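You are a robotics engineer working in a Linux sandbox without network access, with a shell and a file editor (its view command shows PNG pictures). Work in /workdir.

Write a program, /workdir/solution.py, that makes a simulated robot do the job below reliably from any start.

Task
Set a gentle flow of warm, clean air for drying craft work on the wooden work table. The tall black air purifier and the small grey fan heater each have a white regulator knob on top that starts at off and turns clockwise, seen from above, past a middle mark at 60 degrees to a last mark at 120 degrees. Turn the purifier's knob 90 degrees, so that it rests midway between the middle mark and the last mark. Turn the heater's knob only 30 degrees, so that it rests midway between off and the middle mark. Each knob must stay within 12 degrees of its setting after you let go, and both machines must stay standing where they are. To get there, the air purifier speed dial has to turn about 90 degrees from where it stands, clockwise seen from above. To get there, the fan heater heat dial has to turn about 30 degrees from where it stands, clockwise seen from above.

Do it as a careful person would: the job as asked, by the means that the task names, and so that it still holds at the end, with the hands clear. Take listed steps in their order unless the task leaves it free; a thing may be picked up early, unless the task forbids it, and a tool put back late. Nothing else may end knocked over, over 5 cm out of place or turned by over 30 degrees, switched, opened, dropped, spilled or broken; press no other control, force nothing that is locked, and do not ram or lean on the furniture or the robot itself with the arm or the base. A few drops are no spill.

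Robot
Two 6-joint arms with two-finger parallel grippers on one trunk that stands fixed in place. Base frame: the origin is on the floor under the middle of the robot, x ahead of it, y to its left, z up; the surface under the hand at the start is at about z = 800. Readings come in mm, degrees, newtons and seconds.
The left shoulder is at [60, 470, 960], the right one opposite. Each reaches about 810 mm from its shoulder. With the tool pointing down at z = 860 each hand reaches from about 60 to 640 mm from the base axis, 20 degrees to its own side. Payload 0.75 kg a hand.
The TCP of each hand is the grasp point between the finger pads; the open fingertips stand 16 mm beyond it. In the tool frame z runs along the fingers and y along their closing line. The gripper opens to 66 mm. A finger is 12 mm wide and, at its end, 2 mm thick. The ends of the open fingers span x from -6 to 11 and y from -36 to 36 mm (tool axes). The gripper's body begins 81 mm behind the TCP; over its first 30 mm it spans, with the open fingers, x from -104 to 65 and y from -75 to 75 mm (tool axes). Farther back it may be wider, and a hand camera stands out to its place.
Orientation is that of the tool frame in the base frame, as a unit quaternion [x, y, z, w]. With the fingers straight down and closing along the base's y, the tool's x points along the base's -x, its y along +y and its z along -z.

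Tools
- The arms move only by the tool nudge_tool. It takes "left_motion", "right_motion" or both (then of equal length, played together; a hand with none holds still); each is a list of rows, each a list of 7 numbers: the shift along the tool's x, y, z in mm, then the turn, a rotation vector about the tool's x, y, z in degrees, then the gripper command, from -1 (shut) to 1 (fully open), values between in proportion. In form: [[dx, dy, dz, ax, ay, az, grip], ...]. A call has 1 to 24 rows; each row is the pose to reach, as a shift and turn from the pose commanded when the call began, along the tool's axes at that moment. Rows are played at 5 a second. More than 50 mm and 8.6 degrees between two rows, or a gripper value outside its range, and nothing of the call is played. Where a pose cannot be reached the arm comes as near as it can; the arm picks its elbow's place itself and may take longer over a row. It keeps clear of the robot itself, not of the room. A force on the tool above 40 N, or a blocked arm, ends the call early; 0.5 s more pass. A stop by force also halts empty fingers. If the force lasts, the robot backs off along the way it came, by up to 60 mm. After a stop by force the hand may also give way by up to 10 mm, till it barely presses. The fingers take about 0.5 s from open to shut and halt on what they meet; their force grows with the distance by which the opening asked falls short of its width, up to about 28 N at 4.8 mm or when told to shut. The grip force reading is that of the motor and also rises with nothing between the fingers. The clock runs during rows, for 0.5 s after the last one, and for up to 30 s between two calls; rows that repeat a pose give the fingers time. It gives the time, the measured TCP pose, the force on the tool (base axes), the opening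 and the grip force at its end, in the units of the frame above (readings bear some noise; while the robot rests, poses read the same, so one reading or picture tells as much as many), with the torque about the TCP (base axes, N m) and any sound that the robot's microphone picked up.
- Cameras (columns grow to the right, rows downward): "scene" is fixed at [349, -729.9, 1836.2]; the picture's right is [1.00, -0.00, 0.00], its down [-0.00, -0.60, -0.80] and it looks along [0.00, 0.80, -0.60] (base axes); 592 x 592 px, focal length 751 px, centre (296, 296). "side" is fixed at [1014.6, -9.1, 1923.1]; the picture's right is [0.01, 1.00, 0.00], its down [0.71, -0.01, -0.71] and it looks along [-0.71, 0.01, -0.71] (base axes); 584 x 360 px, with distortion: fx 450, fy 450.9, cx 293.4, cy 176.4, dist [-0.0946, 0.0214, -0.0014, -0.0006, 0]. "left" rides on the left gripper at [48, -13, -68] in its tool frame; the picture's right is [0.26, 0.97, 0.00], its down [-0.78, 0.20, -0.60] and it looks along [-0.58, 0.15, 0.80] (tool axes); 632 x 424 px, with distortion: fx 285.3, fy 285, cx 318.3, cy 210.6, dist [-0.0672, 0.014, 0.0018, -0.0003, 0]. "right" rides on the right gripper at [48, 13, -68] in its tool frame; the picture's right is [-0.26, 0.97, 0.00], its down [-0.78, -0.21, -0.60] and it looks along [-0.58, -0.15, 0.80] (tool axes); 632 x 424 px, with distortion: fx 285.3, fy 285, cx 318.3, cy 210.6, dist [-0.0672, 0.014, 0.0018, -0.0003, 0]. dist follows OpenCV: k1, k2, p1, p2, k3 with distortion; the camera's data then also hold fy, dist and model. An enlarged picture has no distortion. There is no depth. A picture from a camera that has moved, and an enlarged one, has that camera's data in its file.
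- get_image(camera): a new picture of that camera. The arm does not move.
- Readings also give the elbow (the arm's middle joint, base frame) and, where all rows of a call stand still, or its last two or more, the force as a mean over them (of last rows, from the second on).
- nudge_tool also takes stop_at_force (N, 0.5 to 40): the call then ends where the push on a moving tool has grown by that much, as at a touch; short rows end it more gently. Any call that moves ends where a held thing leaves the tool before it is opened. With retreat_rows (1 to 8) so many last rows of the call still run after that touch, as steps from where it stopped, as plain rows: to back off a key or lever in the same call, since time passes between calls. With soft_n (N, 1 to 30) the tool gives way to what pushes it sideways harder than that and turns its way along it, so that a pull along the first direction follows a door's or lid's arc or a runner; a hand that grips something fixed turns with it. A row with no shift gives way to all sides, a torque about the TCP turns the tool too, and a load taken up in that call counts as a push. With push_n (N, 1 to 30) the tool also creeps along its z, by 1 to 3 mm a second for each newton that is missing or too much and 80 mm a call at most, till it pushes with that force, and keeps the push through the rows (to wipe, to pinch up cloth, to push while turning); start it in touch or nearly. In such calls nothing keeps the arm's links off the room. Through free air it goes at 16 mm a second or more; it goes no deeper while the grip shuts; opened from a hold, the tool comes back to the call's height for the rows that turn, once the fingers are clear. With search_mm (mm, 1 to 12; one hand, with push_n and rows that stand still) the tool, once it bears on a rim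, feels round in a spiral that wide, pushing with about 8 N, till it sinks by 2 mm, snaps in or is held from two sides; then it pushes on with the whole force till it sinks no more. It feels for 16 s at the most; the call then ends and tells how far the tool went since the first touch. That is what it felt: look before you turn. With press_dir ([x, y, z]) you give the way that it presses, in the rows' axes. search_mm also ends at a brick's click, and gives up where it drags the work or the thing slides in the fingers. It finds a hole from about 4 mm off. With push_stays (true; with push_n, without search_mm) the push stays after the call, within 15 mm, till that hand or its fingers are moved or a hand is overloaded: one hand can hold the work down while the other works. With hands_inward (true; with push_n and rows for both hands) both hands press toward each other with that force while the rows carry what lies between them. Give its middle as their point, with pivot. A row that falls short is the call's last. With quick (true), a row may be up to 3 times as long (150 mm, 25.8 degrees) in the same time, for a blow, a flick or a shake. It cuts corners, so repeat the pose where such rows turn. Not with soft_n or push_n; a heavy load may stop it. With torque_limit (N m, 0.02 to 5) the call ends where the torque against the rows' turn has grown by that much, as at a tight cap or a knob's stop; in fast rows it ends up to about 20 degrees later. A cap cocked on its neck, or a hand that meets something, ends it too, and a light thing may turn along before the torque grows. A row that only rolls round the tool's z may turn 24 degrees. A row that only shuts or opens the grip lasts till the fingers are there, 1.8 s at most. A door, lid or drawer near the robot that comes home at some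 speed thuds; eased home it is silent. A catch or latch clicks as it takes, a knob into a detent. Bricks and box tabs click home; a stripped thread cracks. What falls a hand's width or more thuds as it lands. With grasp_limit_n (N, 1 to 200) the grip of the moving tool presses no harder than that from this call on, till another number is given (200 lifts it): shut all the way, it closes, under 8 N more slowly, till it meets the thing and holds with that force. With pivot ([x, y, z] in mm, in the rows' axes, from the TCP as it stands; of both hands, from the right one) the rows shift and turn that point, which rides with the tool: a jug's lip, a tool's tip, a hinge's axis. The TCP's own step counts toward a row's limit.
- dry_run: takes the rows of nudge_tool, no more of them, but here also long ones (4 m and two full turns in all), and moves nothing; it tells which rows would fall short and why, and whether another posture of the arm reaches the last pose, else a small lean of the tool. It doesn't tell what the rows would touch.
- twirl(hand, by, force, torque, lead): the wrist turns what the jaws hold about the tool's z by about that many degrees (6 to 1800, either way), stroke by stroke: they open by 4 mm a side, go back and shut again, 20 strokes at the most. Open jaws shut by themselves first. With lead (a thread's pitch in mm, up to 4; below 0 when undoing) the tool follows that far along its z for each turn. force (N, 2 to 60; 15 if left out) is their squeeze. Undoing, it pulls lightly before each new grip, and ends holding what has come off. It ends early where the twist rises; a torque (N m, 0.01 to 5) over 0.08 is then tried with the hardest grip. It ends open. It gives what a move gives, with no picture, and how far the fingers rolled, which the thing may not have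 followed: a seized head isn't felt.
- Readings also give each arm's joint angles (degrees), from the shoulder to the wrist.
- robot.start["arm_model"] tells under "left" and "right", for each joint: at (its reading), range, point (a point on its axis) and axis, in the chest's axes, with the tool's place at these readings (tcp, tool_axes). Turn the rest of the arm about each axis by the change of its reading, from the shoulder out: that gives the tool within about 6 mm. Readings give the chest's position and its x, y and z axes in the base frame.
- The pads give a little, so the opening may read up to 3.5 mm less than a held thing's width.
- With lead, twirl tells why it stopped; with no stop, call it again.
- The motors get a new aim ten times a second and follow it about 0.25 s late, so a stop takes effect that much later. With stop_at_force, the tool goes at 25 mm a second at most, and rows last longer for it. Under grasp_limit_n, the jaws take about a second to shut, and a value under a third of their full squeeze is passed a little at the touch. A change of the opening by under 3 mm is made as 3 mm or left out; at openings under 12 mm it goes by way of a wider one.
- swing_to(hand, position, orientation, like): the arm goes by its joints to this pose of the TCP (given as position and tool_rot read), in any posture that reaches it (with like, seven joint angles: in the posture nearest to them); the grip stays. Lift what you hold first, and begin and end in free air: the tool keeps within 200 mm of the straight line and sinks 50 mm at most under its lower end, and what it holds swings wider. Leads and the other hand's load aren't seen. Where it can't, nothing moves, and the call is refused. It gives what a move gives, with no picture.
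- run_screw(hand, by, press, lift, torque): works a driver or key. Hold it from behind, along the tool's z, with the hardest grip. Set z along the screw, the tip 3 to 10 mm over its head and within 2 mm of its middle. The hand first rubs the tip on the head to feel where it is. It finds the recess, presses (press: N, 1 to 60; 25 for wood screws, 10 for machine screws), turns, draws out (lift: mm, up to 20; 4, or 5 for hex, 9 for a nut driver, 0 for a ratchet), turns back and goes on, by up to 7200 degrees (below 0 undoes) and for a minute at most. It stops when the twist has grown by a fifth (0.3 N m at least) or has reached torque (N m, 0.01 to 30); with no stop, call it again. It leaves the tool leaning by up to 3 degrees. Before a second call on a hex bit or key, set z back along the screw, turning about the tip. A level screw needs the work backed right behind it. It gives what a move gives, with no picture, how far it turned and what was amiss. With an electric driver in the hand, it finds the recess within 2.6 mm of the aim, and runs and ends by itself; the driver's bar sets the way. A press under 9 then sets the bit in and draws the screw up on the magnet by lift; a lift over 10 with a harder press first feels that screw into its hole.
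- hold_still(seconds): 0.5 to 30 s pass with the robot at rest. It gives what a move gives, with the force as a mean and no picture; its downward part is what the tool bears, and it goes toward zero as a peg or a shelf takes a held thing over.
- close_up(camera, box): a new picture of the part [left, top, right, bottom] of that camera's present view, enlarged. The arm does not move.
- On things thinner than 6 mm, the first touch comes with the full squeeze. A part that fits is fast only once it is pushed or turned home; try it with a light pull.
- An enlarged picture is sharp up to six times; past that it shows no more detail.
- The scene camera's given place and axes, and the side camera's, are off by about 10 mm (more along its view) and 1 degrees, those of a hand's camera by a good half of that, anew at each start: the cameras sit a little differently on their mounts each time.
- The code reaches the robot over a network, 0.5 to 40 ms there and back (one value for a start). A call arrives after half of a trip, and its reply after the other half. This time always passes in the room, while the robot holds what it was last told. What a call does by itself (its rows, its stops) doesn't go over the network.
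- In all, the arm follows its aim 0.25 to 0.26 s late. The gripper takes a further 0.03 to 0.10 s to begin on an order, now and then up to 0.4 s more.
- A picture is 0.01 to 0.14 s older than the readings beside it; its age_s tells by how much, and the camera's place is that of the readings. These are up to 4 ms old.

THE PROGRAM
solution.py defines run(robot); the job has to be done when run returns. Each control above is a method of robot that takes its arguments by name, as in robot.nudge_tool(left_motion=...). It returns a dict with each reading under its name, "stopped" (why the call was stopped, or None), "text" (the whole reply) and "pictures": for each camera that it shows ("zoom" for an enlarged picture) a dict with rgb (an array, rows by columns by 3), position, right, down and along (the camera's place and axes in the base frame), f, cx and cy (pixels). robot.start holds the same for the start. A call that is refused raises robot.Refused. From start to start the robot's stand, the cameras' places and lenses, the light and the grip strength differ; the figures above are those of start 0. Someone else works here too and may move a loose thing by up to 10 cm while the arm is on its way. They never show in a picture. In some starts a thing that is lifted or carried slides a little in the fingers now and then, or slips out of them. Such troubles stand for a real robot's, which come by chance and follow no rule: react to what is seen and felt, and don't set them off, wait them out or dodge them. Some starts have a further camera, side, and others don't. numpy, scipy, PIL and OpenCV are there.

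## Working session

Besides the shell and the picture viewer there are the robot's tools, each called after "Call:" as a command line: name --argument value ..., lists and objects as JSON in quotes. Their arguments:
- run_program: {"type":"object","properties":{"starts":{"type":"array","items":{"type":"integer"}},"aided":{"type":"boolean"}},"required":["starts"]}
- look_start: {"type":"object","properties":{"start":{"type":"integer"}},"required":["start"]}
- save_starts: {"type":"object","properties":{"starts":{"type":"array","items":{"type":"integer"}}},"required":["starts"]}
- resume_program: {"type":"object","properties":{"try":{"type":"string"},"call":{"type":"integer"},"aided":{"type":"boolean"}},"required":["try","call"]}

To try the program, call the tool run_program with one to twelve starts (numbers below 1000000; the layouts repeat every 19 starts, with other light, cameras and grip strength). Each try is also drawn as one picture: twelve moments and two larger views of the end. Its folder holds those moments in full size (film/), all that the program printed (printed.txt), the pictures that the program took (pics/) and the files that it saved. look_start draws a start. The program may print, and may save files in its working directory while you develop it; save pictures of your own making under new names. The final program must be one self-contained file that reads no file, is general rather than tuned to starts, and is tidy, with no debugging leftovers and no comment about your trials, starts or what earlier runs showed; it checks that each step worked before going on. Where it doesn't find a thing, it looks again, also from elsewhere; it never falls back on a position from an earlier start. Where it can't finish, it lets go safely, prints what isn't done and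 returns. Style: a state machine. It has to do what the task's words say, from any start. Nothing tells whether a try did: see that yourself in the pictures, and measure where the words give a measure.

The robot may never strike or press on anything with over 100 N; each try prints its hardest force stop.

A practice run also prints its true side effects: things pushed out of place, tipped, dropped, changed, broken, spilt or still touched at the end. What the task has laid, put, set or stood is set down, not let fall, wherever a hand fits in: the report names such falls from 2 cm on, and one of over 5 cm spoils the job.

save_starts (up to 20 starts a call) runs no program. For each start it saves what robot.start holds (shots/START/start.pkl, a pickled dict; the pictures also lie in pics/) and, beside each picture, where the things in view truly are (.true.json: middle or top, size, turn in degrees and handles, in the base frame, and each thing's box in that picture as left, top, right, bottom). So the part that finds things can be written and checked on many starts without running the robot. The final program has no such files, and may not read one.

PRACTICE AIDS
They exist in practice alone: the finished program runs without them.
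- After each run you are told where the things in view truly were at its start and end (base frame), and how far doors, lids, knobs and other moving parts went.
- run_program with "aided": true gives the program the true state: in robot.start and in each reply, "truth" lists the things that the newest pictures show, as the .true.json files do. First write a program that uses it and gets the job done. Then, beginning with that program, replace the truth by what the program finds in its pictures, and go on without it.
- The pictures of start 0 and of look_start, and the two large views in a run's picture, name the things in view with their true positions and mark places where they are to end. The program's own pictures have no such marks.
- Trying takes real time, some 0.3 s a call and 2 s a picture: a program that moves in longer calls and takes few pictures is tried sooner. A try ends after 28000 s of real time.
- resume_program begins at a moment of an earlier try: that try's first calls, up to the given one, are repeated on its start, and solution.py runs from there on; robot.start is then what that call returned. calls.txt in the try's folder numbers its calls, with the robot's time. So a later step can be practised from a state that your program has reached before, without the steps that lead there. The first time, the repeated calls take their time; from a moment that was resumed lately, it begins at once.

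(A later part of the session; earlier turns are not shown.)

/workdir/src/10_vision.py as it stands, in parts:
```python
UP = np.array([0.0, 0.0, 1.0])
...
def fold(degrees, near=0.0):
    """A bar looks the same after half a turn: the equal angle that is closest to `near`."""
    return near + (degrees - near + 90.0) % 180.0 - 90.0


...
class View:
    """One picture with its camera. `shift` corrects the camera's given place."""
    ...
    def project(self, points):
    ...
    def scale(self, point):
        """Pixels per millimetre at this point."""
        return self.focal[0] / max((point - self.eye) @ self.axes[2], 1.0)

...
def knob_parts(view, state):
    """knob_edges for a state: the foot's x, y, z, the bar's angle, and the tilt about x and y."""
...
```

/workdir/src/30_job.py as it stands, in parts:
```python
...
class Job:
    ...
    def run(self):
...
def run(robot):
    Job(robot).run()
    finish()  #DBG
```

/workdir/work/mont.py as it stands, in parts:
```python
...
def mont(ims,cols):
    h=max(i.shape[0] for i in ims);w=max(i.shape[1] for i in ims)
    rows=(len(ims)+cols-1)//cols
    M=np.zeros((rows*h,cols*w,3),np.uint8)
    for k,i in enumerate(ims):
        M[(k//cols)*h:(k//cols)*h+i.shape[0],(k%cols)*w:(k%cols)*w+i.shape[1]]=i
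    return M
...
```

Call:
run_program --starts '[3,15,5,6,20,8,23,12,11,29]' --aided true

```text
start 3: the program ran to its end; ended at 164 s after 106 calls; force stops 0; side effects: none; picture: runs/014_start3/film.png
truly, at the start (base frame, mm): air purifier speed dial middle [500.0, 200.0, 1204.0], turned to 0.0 degrees (shut 0.0, open 120.0); fan heater heat dial middle [470.0, -165.0, 1034.0], turned to 0.0 degrees (shut 0.0, open 120.0); air purifier middle [500.0, 200.0, 1011.0], turned -90.0 degrees; laminating pouch middle [456.0, 460.0, 800.0], turned -90.0 degrees; laminating pouch middle [456.0, 565.0, 800.0], turned -90.0 degrees; laminating pouch middle [456.0, 670.0, 800.0], turned -90.0 degrees
truly, at the end (base frame, mm): air purifier speed dial middle [500.0, 200.0, 1204.0], turned to 88.3 degrees (shut 0.0, open 120.0); fan heater heat dial middle [469.0, -165.0, 1034.0], turned to 28.2 degrees (shut 0.0, open 120.0); air purifier middle [500.0, 200.0, 1011.0], turned -90.0 degrees; laminating pouch middle [456.0, 460.0, 800.0], turned -90.0 degrees; laminating pouch middle [456.0, 565.0, 800.0], turned -90.0 degrees; laminating pouch middle [456.0, 670.0, 800.0], turned -90.0 degrees
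truly, parts that move: air purifier speed dial turns from 0 (shut) to 120 (open) degrees: 0 at the start, 0 to 88.3 on the way, 88.3 at the end; fan heater heat dial turns from 0 (shut) to 120 (open) degrees: 0 at the start, 0 to 28.2 on the way, 28.2 at the end
scenario {'nofixed': 1}
SETBACK the hand's camera did not see the knob
The air purifier's knob rests at 87 degrees.
The fan heater's knob rests at 26 degrees.

start 15: the program ran to its end; ended at 260 s after 178 calls; force stops 0; side effects: none; picture: runs/014_start15/film.png
truly, at the start (base frame, mm): air purifier speed dial middle [650.0, 200.0, 1204.0], turned to 0.0 degrees (shut 0.0, open 120.0); fan heater heat dial middle [620.0, -165.0, 1034.0], turned to 0.0 degrees (shut 0.0, open 120.0)
truly, at the end (base frame, mm): air purifier speed dial middle [650.0, 200.0, 1204.0], turned to 80.6 degrees (shut 0.0, open 120.0); fan heater heat dial middle [620.0, -165.0, 1034.0], turned to 0.0 degrees (shut 0.0, open 120.0)
truly, parts that move: air purifier speed dial turns from 0 (shut) to 120 (open) degrees: 0 at the start, 0 to 94.4 on the way, 80.6 at the end; fan heater heat dial turns from 0 (shut) to 120 (open) degrees: 0 at the start, 0 to 0 on the way, 0 at the end
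scenario {'nofixed': 1}
SETBACK the hand did not get where it was sent
SETBACK the hand did not get where it was sent
SETBACK the hand did not get where it was sent
SETBACK the hand did not get where it was sent
SETBACK the hand did not get where it was sent
SETBACK the hand did not get where it was sent
SETBACK the hand did not get where it was sent
SETBACK the hand did not get where it was sent
The air purifier's knob rests at 93 degrees.
Not done: the fan heater's knob is not set to 30 degrees; the hand did not get where it was sent.

start 5: the program ran to its end; ended at 153 s after 110 calls; force stops 0; side effects: none; picture: runs/014_start5/film.png
truly, at the start (base frame, mm): air purifier speed dial middle [450.0, 200.0, 1204.0], turned to 0.0 degrees (shut 0.0, open 120.0); fan heater heat dial middle [420.0, -165.0, 1034.0], turned to 0.0 degrees (shut 0.0, open 120.0); air purifier middle [450.0, 200.0, 1011.0], turned -90.0 degrees; laminating pouch middle [406.0, 460.0, 800.0], turned -90.0 degrees; laminating pouch middle [406.0, 565.0, 800.0], turned -90.0 degrees; laminating pouch middle [406.0, 670.0, 800.0], turned -90.0 degrees
truly, at the end (base frame, mm): air purifier speed dial middle [450.0, 200.0, 1204.0], turned to 91.5 degrees (shut 0.0, open 120.0); fan heater heat dial middle [419.0, -166.0, 1034.0], turned to 29.2 degrees (shut 0.0, open 120.0); air purifier middle [450.0, 200.0, 1011.0], turned -90.0 degrees; laminating pouch middle [406.0, 460.0, 800.0], turned -90.0 degrees; laminating pouch middle [406.0, 565.0, 800.0], turned -90.0 degrees; laminating pouch middle [406.0, 670.0, 800.0], turned -90.0 degrees
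truly, parts that move: air purifier speed dial turns from 0 (shut) to 120 (open) degrees: 0 at the start, 0 to 91.5 on the way, 91.5 at the end; fan heater heat dial turns from 0 (shut) to 120 (open) degrees: 0 at the start, 0 to 29.2 on the way, 29.2 at the end
scenario {'nofixed': 1}
The air purifier's knob rests at 90 degrees.
The fan heater's knob rests at 27 degrees.

start 6: the program ran to its end; ended at 151 s after 100 calls; force stops 0; side effects: none; picture: runs/014_start6/film.png
truly, at the start (base frame, mm): air purifier speed dial middle [500.0, 200.0, 1204.0], turned to 0.0 degrees (shut 0.0, open 120.0); fan heater heat dial middle [470.0, -165.0, 1034.0], turned to 0.0 degrees (shut 0.0, open 120.0); air purifier middle [500.0, 200.0, 1011.0], turned -90.0 degrees; laminating pouch middle [456.0, 460.0, 800.0], turned -90.0 degrees; laminating pouch middle [456.0, 565.0, 800.0], turned -90.0 degrees; laminating pouch middle [456.0, 670.0, 800.0], turned -90.0 degrees
truly, at the end (base frame, mm): air purifier speed dial middle [500.0, 200.0, 1204.0], turned to 90.2 degrees (shut 0.0, open 120.0); fan heater heat dial middle [470.0, -165.0, 1034.0], turned to 29.3 degrees (shut 0.0, open 120.0); air purifier middle [500.0, 200.0, 1011.0], turned -90.0 degrees; laminating pouch middle [456.0, 460.0, 800.0], turned -90.0 degrees; laminating pouch middle [456.0, 565.0, 800.0], turned -90.0 degrees; laminating pouch middle [456.0, 670.0, 800.0], turned -90.0 degrees
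truly, parts that move: air purifier speed dial turns from 0 (shut) to 120 (open) degrees: 0 at the start, 0 to 90.2 on the way, 90.2 at the end; fan heater heat dial turns from 0 (shut) to 120 (open) degrees: 0 at the start, 0 to 29.3 on the way, 29.3 at the end
scenario {'noside': 1, 'shift': (90, 30, 0)}
SETBACK the hand's camera did not see the knob
SETBACK the hand's camera did not see the knob
The air purifier's knob rests at 90 degrees.
The fan heater's knob rests at 29 degrees.

start 20: the program ran to its end; ended at 141 s after 96 calls; force stops 0; side effects: none; picture: runs/014_start20/film.png
truly, at the start (base frame, mm): air purifier speed dial middle [650.0, 200.0, 1204.0], turned to 0.0 degrees (shut 0.0, open 120.0); fan heater heat dial middle [620.0, -165.0, 1034.0], turned to 0.0 degrees (shut 0.0, open 120.0)
truly, at the end (base frame, mm): air purifier speed dial middle [650.0, 200.0, 1204.0], turned to 89.6 degrees (shut 0.0, open 120.0); fan heater heat dial middle [621.0, -167.0, 1034.0], turned to 29.0 degrees (shut 0.0, open 120.0)
truly, parts that move: air purifier speed dial turns from 0 (shut) to 120 (open) degrees: 0 at the start, 0 to 89.6 on the way, 89.6 at the end; fan heater heat dial turns from 0 (shut) to 120 (open) degrees: 0 at the start, 0 to 29 on the way, 29 at the end
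scenario {'noside': 1, 'shift': (-50, -80, 0)}
SETBACK the hand's camera did not see the knob
The air purifier's knob rests at 89 degrees.
The fan heater's knob rests at 28 degrees.

start 8: the program ran to its end; ended at 195 s after 141 calls; force stops 0; side effects: none; picture: runs/014_start8/film.png
truly, at the start (base frame, mm): air purifier speed dial middle [450.0, 200.0, 1204.0], turned to 0.0 degrees (shut 0.0, open 120.0); fan heater heat dial middle [420.0, -165.0, 1034.0], turned to 0.0 degrees (shut 0.0, open 120.0); air purifier middle [450.0, 200.0, 1011.0], turned -90.0 degrees; laminating pouch middle [406.0, 460.0, 800.0], turned -90.0 degrees; laminating pouch middle [406.0, 565.0, 800.0], turned -90.0 degrees; laminating pouch middle [406.0, 670.0, 800.0], turned -90.0 degrees
truly, at the end (base frame, mm): air purifier speed dial middle [450.0, 200.0, 1204.0], turned to 87.8 degrees (shut 0.0, open 120.0); fan heater heat dial middle [418.0, -166.0, 1034.0], turned to 28.0 degrees (shut 0.0, open 120.0); air purifier middle [450.0, 200.0, 1011.0], turned -90.0 degrees; laminating pouch middle [406.0, 460.0, 800.0], turned -90.0 degrees; laminating pouch middle [406.0, 565.0, 800.0], turned -90.0 degrees; laminating pouch middle [406.0, 670.0, 800.0], turned -90.0 degrees
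truly, parts that move: air purifier speed dial turns from 0 (shut) to 120 (open) degrees: 0 at the start, 0 to 110.8 on the way, 87.8 at the end; fan heater heat dial turns from 0 (shut) to 120 (open) degrees: 0 at the start, 0 to 47.6 on the way, 28 at the end
scenario {'over': 18}
The air purifier's knob rests at 88 degrees.
The fan heater's knob rests at 28 degrees.

start 23: the program ran to its end; ended at 176 s after 122 calls; force stops 0; side effects: none; picture: runs/014_start23/film.png
truly, at the start (base frame, mm): air purifier speed dial middle [650.0, 200.0, 1204.0], turned to 0.0 degrees (shut 0.0, open 120.0); fan heater heat dial middle [620.0, -165.0, 1034.0], turned to 0.0 degrees (shut 0.0, open 120.0)
truly, at the end (base frame, mm): air purifier speed dial middle [650.0, 200.0, 1204.0], turned to 87.4 degrees (shut 0.0, open 120.0); fan heater heat dial middle [621.0, -166.0, 1034.0], turned to 29.7 degrees (shut 0.0, open 120.0)
truly, parts that move: air purifier speed dial turns from 0 (shut) to 120 (open) degrees: 0 at the start, 0 to 87.4 on the way, 87.4 at the end; fan heater heat dial turns from 0 (shut) to 120 (open) degrees: 0 at the start, 0 to 29.7 on the way, 29.7 at the end
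scenario {'break': 2}
SETBACK made-up stop
SETBACK made-up stop
The air purifier's knob rests at 86 degrees.
The fan heater's knob rests at 30 degrees.

start 12: the program ran to its end; ended at 203 s after 142 calls; force stops 0; side effects: none; picture: runs/014_start12/film.png
truly, at the start (base frame, mm): air purifier speed dial middle [500.0, 200.0, 1204.0], turned to 0.0 degrees (shut 0.0, open 120.0); fan heater heat dial middle [470.0, -165.0, 1034.0], turned to 0.0 degrees (shut 0.0, open 120.0); air purifier middle [500.0, 200.0, 1011.0], turned -90.0 degrees; laminating pouch middle [456.0, 460.0, 800.0], turned -90.0 degrees; laminating pouch middle [456.0, 565.0, 800.0], turned -90.0 degrees; laminating pouch middle [456.0, 670.0, 800.0], turned -90.0 degrees
truly, at the end (base frame, mm): air purifier speed dial middle [500.0, 200.0, 1204.0], turned to 90.3 degrees (shut 0.0, open 120.0); fan heater heat dial middle [471.0, -167.0, 1034.0], turned to 31.6 degrees (shut 0.0, open 120.0); air purifier middle [500.0, 200.0, 1011.0], turned -90.0 degrees; laminating pouch middle [456.0, 460.0, 800.0], turned -90.0 degrees; laminating pouch middle [456.0, 565.0, 800.0], turned -90.0 degrees; laminating pouch middle [456.0, 670.0, 800.0], turned -90.0 degrees
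truly, parts that move: air purifier speed dial turns from 0 (shut) to 120 (open) degrees: 0 at the start, 0 to 90.3 on the way, 90.3 at the end; fan heater heat dial turns from 0 (shut) to 120 (open) degrees: 0 at the start, 0 to 31.6 on the way, 31.6 at the end
scenario {'break': 3}
SETBACK made-up stop
SETBACK the hand's camera did not see the knob
SETBACK made-up stop
The air purifier's knob rests at 87 degrees.
The fan heater's knob rests at 28 degrees.

start 11: the program ran to its end; ended at 178 s after 130 calls; force stops 0; side effects: none; picture: runs/014_start11/film.png
truly, at the start (base frame, mm): air purifier speed dial middle [450.0, 200.0, 1204.0], turned to 0.0 degrees (shut 0.0, open 120.0); fan heater heat dial middle [420.0, -165.0, 1034.0], turned to 0.0 degrees (shut 0.0, open 120.0); air purifier middle [450.0, 200.0, 1011.0], turned -90.0 degrees; laminating pouch middle [406.0, 460.0, 800.0], turned -90.0 degrees; laminating pouch middle [406.0, 565.0, 800.0], turned -90.0 degrees; laminating pouch middle [406.0, 670.0, 800.0], turned -90.0 degrees
truly, at the end (base frame, mm): air purifier speed dial middle [450.0, 200.0, 1204.0], turned to 88.8 degrees (shut 0.0, open 120.0); fan heater heat dial middle [415.0, -162.0, 1034.0], turned to 32.8 degrees (shut 0.0, open 120.0); air purifier middle [450.0, 200.0, 1011.0], turned -90.0 degrees; laminating pouch middle [406.0, 460.0, 800.0], turned -90.0 degrees; laminating pouch middle [406.0, 565.0, 800.0], turned -90.0 degrees; laminating pouch middle [406.0, 670.0, 800.0], turned -90.0 degrees
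truly, parts that move: air purifier speed dial turns from 0 (shut) to 120 (open) degrees: 0 at the start, 0 to 88.8 on the way, 88.8 at the end; fan heater heat dial turns from 0 (shut) to 120 (open) degrees: 0 at the start, 0 to 32.8 on the way, 32.8 at the end
scenario {'high': (0, 0, 10)}
SETBACK the fingers did not hold the knob's base
SETBACK the fingers did not hold the knob's base
The air purifier's knob rests at 87 degrees.
The fan heater's knob rests at 29 degrees.

start 29: the program ran to its end; ended at 171 s after 117 calls; force stops 1, the hardest at 40 N; side effects: none; picture: runs/014_start29/film.png
truly, at the start (base frame, mm): air purifier speed dial middle [650.0, 200.0, 1204.0], turned to 0.0 degrees (shut 0.0, open 120.0); fan heater heat dial middle [620.0, -165.0, 1034.0], turned to 0.0 degrees (shut 0.0, open 120.0)
truly, at the end (base frame, mm): air purifier speed dial middle [650.0, 200.0, 1204.0], turned to 88.7 degrees (shut 0.0, open 120.0); fan heater heat dial middle [620.0, -166.0, 1034.0], turned to 25.4 degrees (shut 0.0, open 120.0)
truly, parts that move: air purifier speed dial turns from 0 (shut) to 120 (open) degrees: 0 at the start, 0 to 88.7 on the way, 88.7 at the end; fan heater heat dial turns from 0 (shut) to 120 (open) degrees: 0 at the start, 0 to 25.4 on the way, 25.4 at the end
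scenario {'high': (0, 0, -9)}
SETBACK stopped in row 2 (left hand): the force on the tool passed its limit at 40 N (the readings are from after the stop); the commanded pose is now the measured one
The air purifier's knob rests at 91 degrees.
The fan heater's knob rests at 26 degrees.
```

```bash
cd /workdir && cat runs/014_start15/log.txt | cut -c1-190; cut -c1-220 runs/014_start15/calls.txt | head -150
```

```text
== next_knob
== find
== survey
fingers left [-7.4  2.1  4.9] 0.57
  look left s32 foot [ 399.1  279.6 1253.8] off [-50.9  22.1  60.8] ang -16.1 tilt [-0.3  2.9] q 0.29 0.11
  look left s32 foot [ 837.6 -795.7 1156.6] off [ 147.6 -295.7  -36.4] ang -32.4 tilt [ 1.4 11.3] q 0.34 0.34
== approach
fingers right [ 2.8  5.4 -0.2] 0.71
SETBACK the hand did not get where it was sent
== recover
== find
== survey
  look left s32 foot [ 397.9  279.8 1255.7] off [-52.1  27.3  62.7] ang -55.5 tilt [0.6 2.8] q 0.29 0.08
  look left s32 foot [ 852.1 -839.1 1157.6] off [ 147.1 -296.6  -35.4] ang -91.5 tilt [0.5 8.9] q 0.29 0.23
  look left s32 foot [ 355.6  393.4 1184.6] off [15.6 -4.1 -8.4] ang -87.6 tilt [4.8 0.6] q 0.11 0.37
  look left s32 foot [ 764.8 -738.  1176.6] off [  57.3 -135.5  -16.4] ang -73.7 tilt [ 1.8 -2. ] q 0.24 0.13
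  look left s32 foot [ 651.7  209.2 1182. ] off [104.2 -58.3 -11. ] ang 1.5 tilt [-0.1  1.2] q 0.45 0.48
== approach
  off    aim [-117.4  -24.9   86.5] at [-118.5  -28.8   82.7] phi 12.2 lean 54.1 sh 9.1 el 52.6 w 56.0 F [-19.1   2.3 -15.7] count 0.0 true 0.0 
== measure
  look left s45 foot [ 651.3  203.  1188.6] off [-0.5 -6.2  6.6] ang 1.7 tilt [-1.   1.9] q 0.42 0.48
measured air purifier [0.] 0.00 true 0.0
== straddle
  look left s12 foot [ 651.4  201.5 1191. ] off [-1.2 -2.3 -0.2] ang 1.0 tilt [-1.   2.5] q 0.51 0.45
  in     aim [-1.8  0.3 26.4] at [ 1.1 -0.2 18.4] phi -0.1 lean 61.6 sh 27.6 el 40.0 w 56.0 F [-25.3  -1.1 -16.5] count 0.0 true 0.0 
== stroke
  wind   aim [-2.8  0.2 22.2] at [ 0.1  0.5 18.5] phi 9.9 lean 62.6 sh 27.5 el 40.9 w 56.0 F [11.8  0.6  9.9] count 0.0 true 0.0 
  wind   aim [-2.9 -0.4 18.1] at [-0.  -0.5 15.4] phi 9.9 lean 62.0 sh 27.5 el 41.2 w 56.0 F [0.5 1.1 1.1] count 0.0 true 0.0 
  shut   aim [-2.9 -0.4 18.1] at [ 0.5 -0.4 14. ] phi 9.9 lean 62.1 sh 27.5 el 41.5 w 35.9 F [ 9.  -0.5  7.6] count 0.0 true -0.0 
  turn   aim [-2.9 -0.3 18.3] at [ 0.2 -1.8 14.6] phi -9.5 lean 62.3 sh 27.2 el 42.0 w 35.9 F [25.2  0.6 20.4] count 0.0 true 19.0 
== stroke
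  wind   aim [-2.9  1.6 16.4] at [-1.3  3.5 14.7] phi 9.9 lean 62.0 sh 27.1 el 41.9 w 56.0 F [ 9.9  0.3 11. ] count 19.4 true 19.1 
  wind   aim [-1.6 -1.9 16.3] at [-0.9 -0.4 14. ] phi 10.5 lean 62.3 sh 27.1 el 42.3 w 56.0 F [ 8.4 -0.6  9.3] count 19.4 true 19.1 
  shut   aim [-1.6 -1.9 16.3] at [-0.3 -0.7 13.3] phi 10.2 lean 62.4 sh 27.1 el 42.5 w 36.5 F [ 1.1 -0.5  2.1] count 19.4 true 19.2 
  turn   aim [-1.6 -1.5 16.2] at [ 0.1 -1.8 13.9] phi -10.0 lean 62.2 sh 27.2 el 42.1 w 36.5 F [11.7  0.4 14.9] count 19.4 true 39.0 
== stroke
  wind   aim [-1.6 -0.6 15.7] at [-0.3 -1.2 12.9] phi 9.5 lean 62.2 sh 27.1 el 42.4 w 55.5 F [-5.9  1.5 -2.5] count 39.6 true 39.0 
  wind   aim [-1.4  0.5 17.3] at [-0.1 -0.4 12.8] phi 10.1 lean 62.1 sh 27.1 el 42.4 w 55.5 F [-6.1  0.9 -0.4] count 39.6 true 39.0 
  shut   aim [-1.4  0.5 17.3] at [ 0.2 -0.6 13. ] phi 10.1 lean 62.3 sh 27.1 el 42.5 w 36.5 F [-5.   0.9  0.1] count 39.6 true 39.1 
  turn   aim [-1.4  1.2 17.1] at [ 0.2 -1.9 13.7] phi -9.8 lean 62.2 sh 27.3 el 42.0 w 36.5 F [10.  -0.3 11.5] count 39.6 true 58.7 
== stroke
  wind   aim [-1.4  1.6 16.8] at [ 0.5  1.5 12.6] phi 9.5 lean 62.2 sh 27.1 el 42.6 w 55.5 F [15.4 -0.8 14.3] count 59.5 true 59.6 
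  wind   aim [-1.9  0.1 18.7] at [-0.5  2.5 12.7] phi 10.8 lean 62.3 sh 27.1 el 42.6 w 55.5 F [-21.9   3.6 -14.2] count 59.5 true 59.6 
  wind   aim [-1.4 -2.4 20.5] at [ 0.2 -2.  13.6] phi 10.3 lean 62.6 sh 27.1 el 42.6 w 55.5 F [ 5.1 -0.8  6.4] count 59.5 true 59.6 
  shut   aim [-1.4 -2.4 20.5] at [ 0.4 -0.4 13.5] phi 10.3 lean 62.5 sh 27.1 el 42.6 w 36.5 F [-19.7   3.1  -8.2] count 59.5 true 60.2 
  turn   aim [-1.5 -2.2 21.4] at [ 0.8 -2.3 14.2] phi -10.1 lean 62.6 sh 27.3 el 42.2 w 36.5 F [7.2 0.6 8. ] count 59.5 true 80.1 
== stroke
  wind   aim [-2.1 -0.5 20.9] at [ 0.6  0.4 13.9] phi 4.6 lean 61.5 sh 27.2 el 41.7 w 56.4 F [0.4 1.1 0.2] count 80.0 true 80.1 
  shut   aim [-2.1 -0.5 20.9] at [-0.4 -1.4 12.3] phi 4.4 lean 61.1 sh 27.2 el 41.7 w 36.5 F [-2.2 -0.7  0.5] count 80.0 true 80.1 
  turn   aim [-2.1 -0.5 21. ] at [-0.3 -2.  12.6] phi -5.4 lean 60.8 sh 27.5 el 40.9 w 36.5 F [-1.9 -0.9  2.1] count 80.0 true 89.8 
== withdraw
  lifted aim [-32.1  -1.6  87.4] at [-19.6  -1.7  58.1] phi -5.3 lean 65.2 sh 22.8 el 42.2 w 56.4 F [ 1.8  1.1 -6.2] count 89.7 true 89.9 
  off    aim [-117.4  -24.9   86.5] at [-119.2  -26.7   83.7] phi 12.0 lean 54.2 sh 11.4 el 46.9 w 56.4 F [-20.5   2.5 -17.8] count 89.7 true 89.9 
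== measure
  look left s45 foot [ 650.   202.6 1189.6] off [1.  2.1 2.3] ang -82.9 tilt [-0.9  0.4] q 0.45 0.43
measured air purifier [84.6] 84.57 true 89.9
== straddle
  look left s12 foot [ 651.6  201.7 1191.1] off [ 1.2 -1.7  1.1] ang -86.8 tilt [-0.9  1.8] q 0.48 0.52
  in     aim [-1.7  3.  23.6] at [ 1.4  1.5 12.5] phi 0.0 lean 61.2 sh 27.2 el 41.7 w 56.4 F [-21.2  -0.4 -15.9] count 84.6 true 89.9 
== stroke
  wind   aim [-3.   1.3 25.5] at [ 1.3  2.2 13.1] phi 2.4 lean 61.3 sh 27.2 el 41.7 w 56.4 F [-7.1  1.9 -5. ] count 84.6 true 89.9 
  wind   aim [-4.3 -0.8 26.9] at [-0.4 -0.4 13.8] phi 2.9 lean 60.9 sh 27.2 el 41.3 w 56.4 F [-13.9   1.3 -11.5] count 84.6 true 89.9 
  shut   aim [-4.3 -0.8 26.9] at [-0.3 -0.8 14. ] phi 2.9 lean 61.0 sh 27.2 el 41.3 w 36.9 F [ 8.7 -0.   4.5] count 84.6 true 89.8 
  turn   aim [-4.3 -0.9 26.9] at [-0.1 -1.2 14.1] phi -2.1 lean 61.0 sh 27.2 el 41.2 w 36.9 F [-0.8 -0.5  0. ] count 84.6 true 94.3 
== withdraw
  lifted aim [-34.9  -1.4  93. ] at [-21.2  -2.   65. ] phi -2.4 lean 65.2 sh 23.1 el 40.4 w 55.9 F [-2.2  0.2 -9.9] count 89.5 true 94.3 
  off    aim [-117.4  -24.9   86.5] at [-117.1  -26.4   81.7] phi 12.2 lean 54.2 sh 11.5 el 47.1 w 55.9 F [-20.9   1.8 -18.1] count 89.5 true 94.3 
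== measure
  look left s45 foot [ 660.2  199.7 1184.2] off [10.2 -1.2 -4.4] ang -102.2 tilt [-3.   2.4] q 0.51 0.44
measured air purifier [103.9] 103.85 true 94.3
== straddle
  look left s12 foot [ 652.1  201.  1191.5] off [-10.5  -1.7   3.6] ang -69.0 tilt [-1.   2.4] q 0.49 0.44
  in     aim [-3.7  0.4 27.4] at [-1.   1.9 18.5] phi 0.1 lean 61.7 sh 27.1 el 41.0 w 55.9 F [-19.8   0.7 -12.2] count 103.9 true 94.3 
== stroke
  wind   aim [-2.6 -1.5 23.6] at [ 0.9 -1.6 13.6] phi -6.8 lean 62.1 sh 27.1 el 42.3 w 55.9 F [18.8 -0.7 13.8] count 103.9 true 94.3 
  wind   aim [-3.5  0.1 24.4] at [ 0.6  0.  13.2] phi -7.0 lean 62.0 sh 27.1 el 42.4 w 55.9 F [18.2 -0.7 11.4] count 103.9 true 94.3 
  shut   aim [-3.5  0.1 24.4] at [ 0.2 -1.4 12.6] phi -7.3 lean 61.9 sh 27.1 el 42.4 w 36.7 F [19.2  0.7 13.5] count 103.9 true 94.4 
  turn   aim [-3.5  0.5 24.2] at [ 0.2 -0.4 12.5] phi 6.6 lean 61.5 sh 27.3 el 41.8 w 36.7 F [-9.9  1.5 -3.9] count 103.9 true 80.7 
== withdraw
  lifted aim [-33.7   1.8  90.4] at [-19.2   0.8  62.9] phi 6.9 lean 65.7 sh 23.8 el 39.9 w 55.7 F [-1.9 -0.1 -9.5] count 90.0 true 80.6 
  off    aim [-117.4  -24.9   86.5] at [-119.2  -27.5   84.4] phi 12.0 lean 54.2 sh 11.8 el 46.2 w 55.7 F [-20.6   2.  -17.5] count 90.0 true 80.6 
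== measure
  look left s45 foot [ 663.9  199.1 1183. ] off [14.2 -0.9 -4.4] ang -91.0 tilt [-3.8  0.4] q 0.51 0.46
measured air purifier [92.7] 92.67 true 80.6
== park
== next_knob
== find
== survey
SETBACK the hand did not get where it was sent
== recover
== find
== survey
  look left s32 foot [ 617.8 -149.6 1017.9] off [ 20.3 -17.1  -5.1] ang 1.5 tilt [-1.3  3.2] q 0.41 0.24
== approach
SETBACK the hand did not get where it was sent
== recover
== find
== survey
  look left s32 foot [ 618.4 -150.8 1016.9] off [ 15.9 -23.3  -6.1] ang 0.7 tilt [0.1 4.2] q 0.49 0.33
== approach
SETBACK the hand did not get where it was sent
== recover
== find
== survey
  look left s32 foot [1152.6 -246.4  873.4] off [ 260.1 -173.9 -149.6] ang -88.5 tilt [-0.3  5.3] q 0.22 0.16
  look left s32 foot [ 619.9 -152.9 1016. ] off [ 17.4 -22.9  -7. ] ang 0.9 tilt [-0.9  2.8] q 0.52 0.35
== approach
SETBACK the hand did not get where it was sent
== recover
== find
== survey
  look left s32 foot [1199.1 -278.3  838.7] off [ 316.6 -210.8 -184.3] ang -85.8 tilt [0.5 6.2] q 0.24 0.16
  look left s32 foot [ 622.6 -156.1 1014.6] off [ 17.6 -18.6  -8.4] ang 0.2 tilt [-1.3  2. ] q 0.52 0.53
== approach
SETBACK the hand did not get where it was sent
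== recover
== find
== survey
  look left s32 foot [1146.3 -242.9  864.4] off [ 266.3 -177.9 -158.6] ang -83.1 tilt [1.3 4.7] q 0.20 0.14
  look left s32 foot [ 621.  -154.5 1015.3] off [ 16.  -17.   -7.7] ang 0.1 tilt [-0.9  2.3] q 0.52 0.54
== approach
SETBACK the hand did not get where it was sent
== recover
== find
== survey
  look left s32 foot [ 621.6 -155.4 1015.3] off [ 14.1 -12.9  -7.7] ang -0.3 tilt [-0.9  2.2] q 0.52 0.51
== approach
SETBACK the hand did not get where it was sent
== recover
== next_knob
== review
review air purifier []
1 0.1 s get_image
2 2.8 s nudge_tool
3 5.1 s nudge_tool
4 5.1 s get_image
5 5.9 s close_up
6 7.0 s close_up
7 10.3 s nudge_tool
8 10.3 s get_image
9 13.0 s nudge_tool
10 17.1 s nudge_tool
11 17.8 s nudge_tool
12 18.8 s nudge_tool
13 20.9 s nudge_tool
14 25.2 s nudge_tool
15 26.1 s nudge_tool
16 27.0 s nudge_tool
17 27.9 s nudge_tool
18 30.1 s nudge_tool
19 32.4 s nudge_tool
20 32.4 s get_image
21 33.3 s close_up
22 34.1 s close_up
23 35.0 s close_up
24 36.0 s close_up
25 36.8 s close_up
26 40.1 s nudge_tool
27 41.0 s nudge_tool
28 44.9 s nudge_tool
29 46.1 s nudge_tool
30 46.1 s get_image
31 46.1 s close_up
32 50.0 s nudge_tool
33 50.1 s get_image
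34 50.1 s close_up
35 52.9 s nudge_tool
36 53.8 s nudge_tool
37 55.6 s nudge_tool
38 56.5 s nudge_tool
39 58.2 s nudge_tool
40 60.8 s nudge_tool
41 63.0 s nudge_tool
42 65.3 s nudge_tool
43 66.3 s nudge_tool
44 68.0 s nudge_tool
45 70.5 s nudge_tool
46 71.9 s nudge_tool
47 74.4 s nudge_tool
48 75.4 s nudge_tool
49 77.1 s nudge_tool
50 79.6 s nudge_tool
51 81.8 s nudge_tool
52 84.4 s nudge_tool
53 85.3 s nudge_tool
54 86.2 s nudge_tool
55 88.0 s nudge_tool
56 90.5 s nudge_tool
57 92.5 s nudge_tool
58 94.7 s nudge_tool
59 96.6 s nudge_tool
60 98.3 s nudge_tool
61 99.7 s nudge_tool
62 101.4 s nudge_tool
63 103.5 s nudge_tool
64 104.6 s nudge_tool
65 104.7 s get_image
66 104.7 s close_up
67 109.0 s nudge_tool
68 109.1 s get_image
69 109.1 s close_up
70 112.1 s nudge_tool
71 113.0 s nudge_tool
72 114.2 s nudge_tool
73 115.1 s nudge_tool
74 116.8 s nudge_tool
75 118.2 s nudge_tool
76 119.5 s nudge_tool
77 121.2 s nudge_tool
78 123.3 s nudge_tool
79 124.4 s nudge_tool
80 124.5 s get_image
81 124.5 s close_up
82 128.8 s nudge_tool
83 128.8 s get_image
84 128.9 s close_up
85 131.3 s nudge_tool
86 132.2 s nudge_tool
87 133.6 s nudge_tool
88 134.5 s nudge_tool
89 136.2 s nudge_tool
90 138.2 s nudge_tool
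91 139.5 s nudge_tool
92 141.2 s nudge_tool
93 143.3 s nudge_tool
94 144.5 s nudge_tool
95 144.5 s get_image
96 144.5 s close_up
97 149.2 s nudge_tool
98 151.3 s nudge_tool
99 152.3 s nudge_tool
100 153.2 s nudge_tool
101 154.1 s nudge_tool
102 155.0 s nudge_tool
103 155.9 s nudge_tool
104 158.1 s nudge_tool
105 160.4 s nudge_tool
106 160.4 s get_image
107 161.7 s close_up
108 165.1 s nudge_tool
109 166.0 s nudge_tool
110 166.9 s nudge_tool
111 169.1 s nudge_tool
112 170.0 s nudge_tool
113 170.9 s nudge_tool
114 171.8 s nudge_tool
115 172.7 s nudge_tool
116 174.8 s nudge_tool
117 177.2 s nudge_tool
118 177.2 s get_image
119 178.4 s close_up
120 181.8 s nudge_tool
121 182.7 s nudge_tool
122 183.6 s nudge_tool
123 185.7 s nudge_tool
124 186.7 s nudge_tool
125 187.6 s nudge_tool
126 188.5 s nudge_tool
127 189.4 s nudge_tool
128 191.5 s nudge_tool
129 193.8 s nudge_tool
130 193.8 s get_image
131 195.1 s close_up
132 196.2 s close_up
133 199.6 s nudge_tool
134 200.5 s nudge_tool
135 201.4 s nudge_tool
136 203.5 s nudge_tool
137 204.4 s nudge_tool
138 205.4 s nudge_tool
139 206.3 s nudge_tool
140 207.2 s nudge_tool
141 209.3 s nudge_tool
142 211.6 s nudge_tool
143 211.7 s get_image
144 212.8 s close_up
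145 213.9 s close_up
146 217.2 s nudge_tool
147 218.1 s nudge_tool
148 219.0 s nudge_tool
149 221.1 s nudge_tool
150 222.1 s nudge_tool
```

View /workdir/runs/014_start15/film.png

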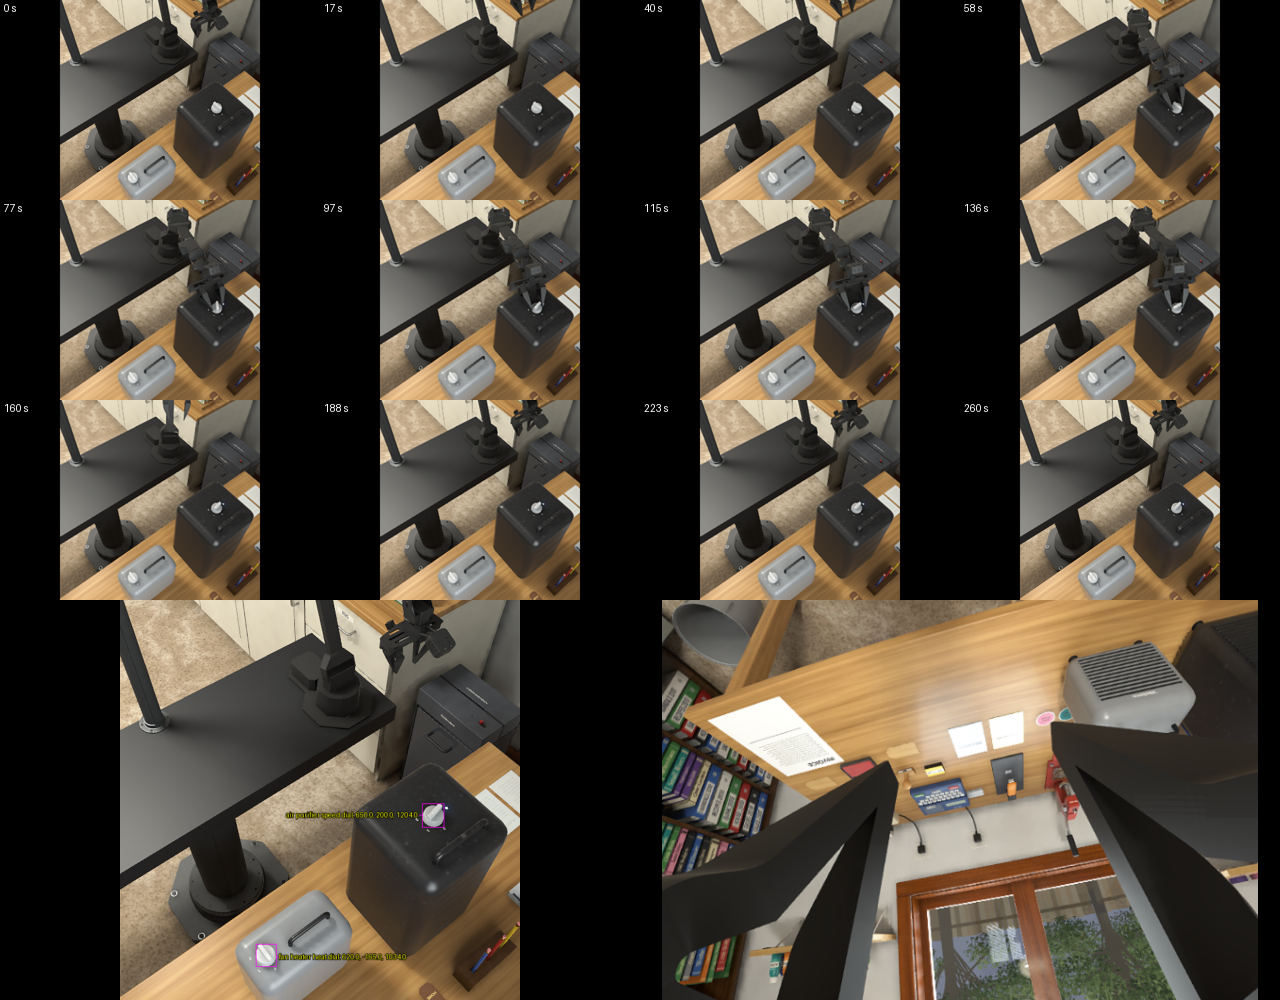

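```bash
cd /workdir && cat work/t3.py | head -40; grep -n -B3 -A3 "did not see" runs/014_start3/log.txt runs/014_start12/log.txt | cut -c1-200; for s in 3 5; do grep -A8 "== survey" runs/014_start$s/log.txt | grep look; done
```

```text
import sys,pickle,time,json
exec(open('src/10_vision.py').read())
sys.path.insert(0,'work');from mont import mont
np.set_printoptions(precision=1,suppress=True,linewidth=200)
def draw(view,s,rad=45,size=300):
    im=view.rgb[:,:,::-1].astype(np.uint8).copy()
    place,_,w,bar=knob_parts(view,s.state);px=view.project(place(s.state))
    c=view.project(s.foot+12*UP);k=size/(2*rad*view.scale(s.foot))
    M=np.array([[k,0,size/2-k*c[0]],[0,k,size/2-k*c[1]]]);im=cv2.warpAffine(im,M,(size,size),flags=cv2.INTER_CUBIC)
    for p,b in zip(px,bar):
        q=M@np.r_[p,1];cv2.circle(im,(int(q[0]*16),int(q[1]*16)),16,(0,0,255) if b else (0,255,0),-1,shift=4)
    return im
if __name__=='__main__':
  ims=[]
  for r in('003_start1','003_start7'):
    out=pickle.load(open(f'runs/{r}/e2.pkl','rb'));K=np.array([650,200,1193.])
    shots={}
    for o in out:
        if o['tag'] in('left_g1_z','left_g-1_z','left_g0_z'):
            v=View(o['pictures']['zoom']);shots[v]=o['read']['left_grip_width'];rd=o['read']
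    R=Rotation.from_quat(rd['left_tool_rot']).as_matrix()
    off,m=fit_fingers(shots,np.array(rd['left_position']),R);print('fingers',off,m)
    for o in out:
        if o['tag'][0] in 'vs':
            pic=list(o['pictures'].values())[0]
            hand=o['tag'][0]=='v'
            v=View(pic,-Rotation.from_quat(o['read']['left_tool_rot']).as_matrix()@off if hand else 0)
            t=time.time();s=fit_knob(v,K,25,25,5 if hand else 1)
            print(r,o['tag'],s.foot-K,f'{fold(s.angle):.1f}',s.tilt,f'{s.base_match:.2f} {s.bar_match:.2f} {time.time()-t:.1f}s')
            ims.append(draw(v,s))
  cv2.imwrite('work/a.png',mont(ims,6))
runs/014_start3/log.txt-14-  off    aim [-120.     0.    86.5] at [-123.1   -1.2   84.8] phi -0.0 lean 50.4 sh -8.5 el 70.1 w 56.0 F [-12.3   0.1 -13.4] count 0.0 true 0.0 
runs/014_start3/log.txt-15-== measure
runs/014_start3/log.txt-16-  look right s45 foot [ 635.4 -708.4 1216.7] off [71.9  7.9 28. ] ang -19.7 tilt [-1.7  0.5] q 0.29 0.16
runs/014_start3/log.txt:17:SETBACK the hand's camera did not see the knob
runs/014_start3/log.txt-18-== recover
runs/014_start3/log.txt-19-== find
runs/014_start3/log.txt-20-== survey
--
runs/014_start12/log.txt-59-  look left s45 foot [ 453.9  222.6 1250.4] off [-44.8  19.4  58.7] ang -96.9 tilt [ 0.4 12.3] q 0.47 0.29
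runs/014_start12/log.txt-60-  off    aim [-117.4  -24.9   86.5] at [-121.5  -27.5   89.1] phi 11.8 lean 52.3 sh -12.6 el 55.7 w 56.1 F [-1.3 -1.2  9.2] count 90.0 true 90.3 
runs/014_start12/log.txt-61-  look left s15 foot [ 428.3  224.7 1253.9] off [-8.9  1.5 11.3] ang -52.8 tilt [-1.6 16.1] q 0.21 -0.00
runs/014_start12/log.txt:62:SETBACK the hand's camera did not see the knob
runs/014_start12/log.txt-63-== recover
runs/014_start12/log.txt-64-== find
runs/014_start12/log.txt-65-  look scene s32 foot [ 497.8  196.6 1178. ] off [ -7.2   6.6 -15. ] ang -91.3 tilt [-0.2 -0.2] q 0.61 0.14
  look left s32 foot [ 321.5  389.8 1174.3] off [ 21.5   4.8 -18.7] ang -86.7 tilt [6.7 3.9] q 0.19 0.39
  look left s32 foot [ 326.8  300.7 1239.4] off [-3.2 13.2 46.4] ang -92.7 tilt [-0.3  0.5] q 0.18 0.20
  look left s32 foot [ 465.4  213.6 1175.9] off [ 60.4 -61.4 -17.1] ang -7.6 tilt [-1.3  0.8] q 0.32 0.14
  look left s32 foot [ 292.8  138.6 1182.3] off [  5.3 -53.9 -10.7] ang 7.5 tilt [-0.3 -0.5] q 0.12 0.22
  look left s32 foot [ 496.4   70.  1132. ] off [  68.9 -105.   -61. ] ang 8.4 tilt [-2.7 -1.3] q 0.22 0.11
  look left s32 foot [ 563.5 -716.3 1188.6] off [   1.  -113.8   -4.4] ang -83.7 tilt [3.3 9.7] q 0.37 0.34
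  look left s32 foot [ 319.8  389.7 1179.1] off [ 19.8   2.2 -13.9] ang -86.2 tilt [6.4 4.5] q 0.19 0.38
  look left s32 foot [ 474.9  208.1 1166.1] off [ 72.4 -61.9 -26.9] ang -114.8 tilt [ 0.5 -1.4] q 0.30 0.31
  look left s45 foot [ 495.1  206.9 1179. ] off [20.2 -1.2 12.9] ang 0.6 tilt [-1.9  4.1] q 0.41 0.44
  look left s15 foot [ 492.9  206.4 1180.3] off [-0.8  0.2 -0.4] ang 0.5 tilt [-1.6  6.3] q 0.47 0.41
  look right s32 foot [ 473.8 -176.6 1016.3] off [ 6.3  3.4 -6.7] ang 2.2 tilt [-1.9 -0.9] q 0.61 0.47
  look right s45 foot [ 469.5 -166.5 1021.5] off [-4.3 10.2  5.1] ang 3.2 tilt [-2.5 -1.1] q 0.57 0.51
  look right s12 foot [ 471.1 -165.7 1023.7] off [ 2.4 -1.2  0.8] ang 2.9 tilt [-3.6  0.5] q 0.59 0.43
  look left s32 foot [ 310.6  283.9 1201.3] off [-11.9   3.9   8.3] ang -93.0 tilt [-3.1  5.5] q 0.07 0.30
  look left s32 foot [ 457.3  209.5 1189.3] off [ 59.8 -55.5  -3.7] ang -121.4 tilt [-1.8 -3.8] q 0.36 0.20
  look left s32 foot [ 424.8  157.8 1173.6] off [-30.2  10.3 -19.4] ang -133.1 tilt [-0.2  7.2] q 0.23 0.19
  look left s32 foot [ 467.3  261.6 1217. ] off [-47.7  29.1  24. ] ang 29.7 tilt [-3.2  6.2] q 0.27 0.23
  look left s32 foot [ 305.1  388.1 1200.6] off [-59.9  -6.9   7.6] ang -84.8 tilt [5.2 2. ] q 0.13 0.27
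  look left s32 foot [ 762.8  132.4 1135.5] off [ 95.3 -50.1 -57.5] ang -88.2 tilt [ 0.4 -4.2] q 0.22 0.22
  look right s32 foot [ 399.7 -149.6 1020.4] off [-0.3  0.4 -2.6] ang 2.4 tilt [2.7 2.3] q 0.65 0.56
  look right s45 foot [ 412.5 -164.1 1020.4] off [ 12.8 -14.5  -0. ] ang -0.3 tilt [2.2 3.5] q 0.62 0.55
  look right s15 foot [ 413.4 -162.9 1022.2] off [1.  1.2 0.4] ang -0.6 tilt [2.8 3.4] q 0.60 0.52
```

```bash
cd /workdir && cat > work/rec.py <<'E'
import sys,pickle,time,glob
sys.path.insert(0,'work');from mont import mont
for f in('00_head','10_vision','20_arm'):exec(open(f'src/{f}.py').read())
np.set_printoptions(precision=1,suppress=True,linewidth=200)
def load(run):
    R=pickle.load(open(f'runs/{run}/records.pkl','rb'))
    for r in R:r['run']=run
    return R
def view(r):
    pic=dict(r['pic']);pic['rgb']=cv2.imdecode(pic['rgb'],1)
    return View(pic,r['shift'])
def draw(v,state,rad=45,size=300,dots=True,text=''):
    im=v.rgb[:,:,::-1].astype(np.uint8).copy()
    place,_,w,bar=knob_parts(v,state);px=v.project(place(state))
    c=v.project(state[:3]+12*UP);k=size/(2*rad*v.scale(state[:3]))
    M=np.array([[k,0,size/2-k*c[0]],[0,k,size/2-k*c[1]]]);im=cv2.warpAffine(im,M,(size,size),flags=cv2.INTER_CUBIC)
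    if dots:
        for p,b in zip(px,bar):
            q=M@np.r_[p,1];cv2.circle(im,(int(q[0]*16),int(q[1]*16)),16,(0,0,255) if b else (0,255,0),-1,shift=4)
    cv2.putText(im,text,(3,14),0,.45,(0,255,255),1)
    return im
E
cat > work/t15.py <<'E'
exec(open('work/rec.py').read())
ims=[];raw=[]
for run,f in(('014_start15',lambda i,r:r['args'][1]==45 or i==1),('014_start12',lambda i,r:r['camera']=='left' and r['state'][2]>1240 and r['args'][1]==45),('014_start3',lambda i,r:i in(2,5,8)),('014_start5',lambda i,r:i==1)):
    for i,r in enumerate(load(run)):
        if f(i,r):
            v=view(r);ims.append(draw(v,r['state'],text=f"{run[9:]} {i} {fold(r['state'][3],-45):.0f} {r['base']:.2f} {r['bar']:.2f}"));raw.append(draw(v,r['state'],dots=False))
cv2.imwrite('work/a.png',mont(ims[:5]+raw[:5]+ims[5:10]+raw[5:10],5))
E
python work/t15.py
```

```text
(no output)
```

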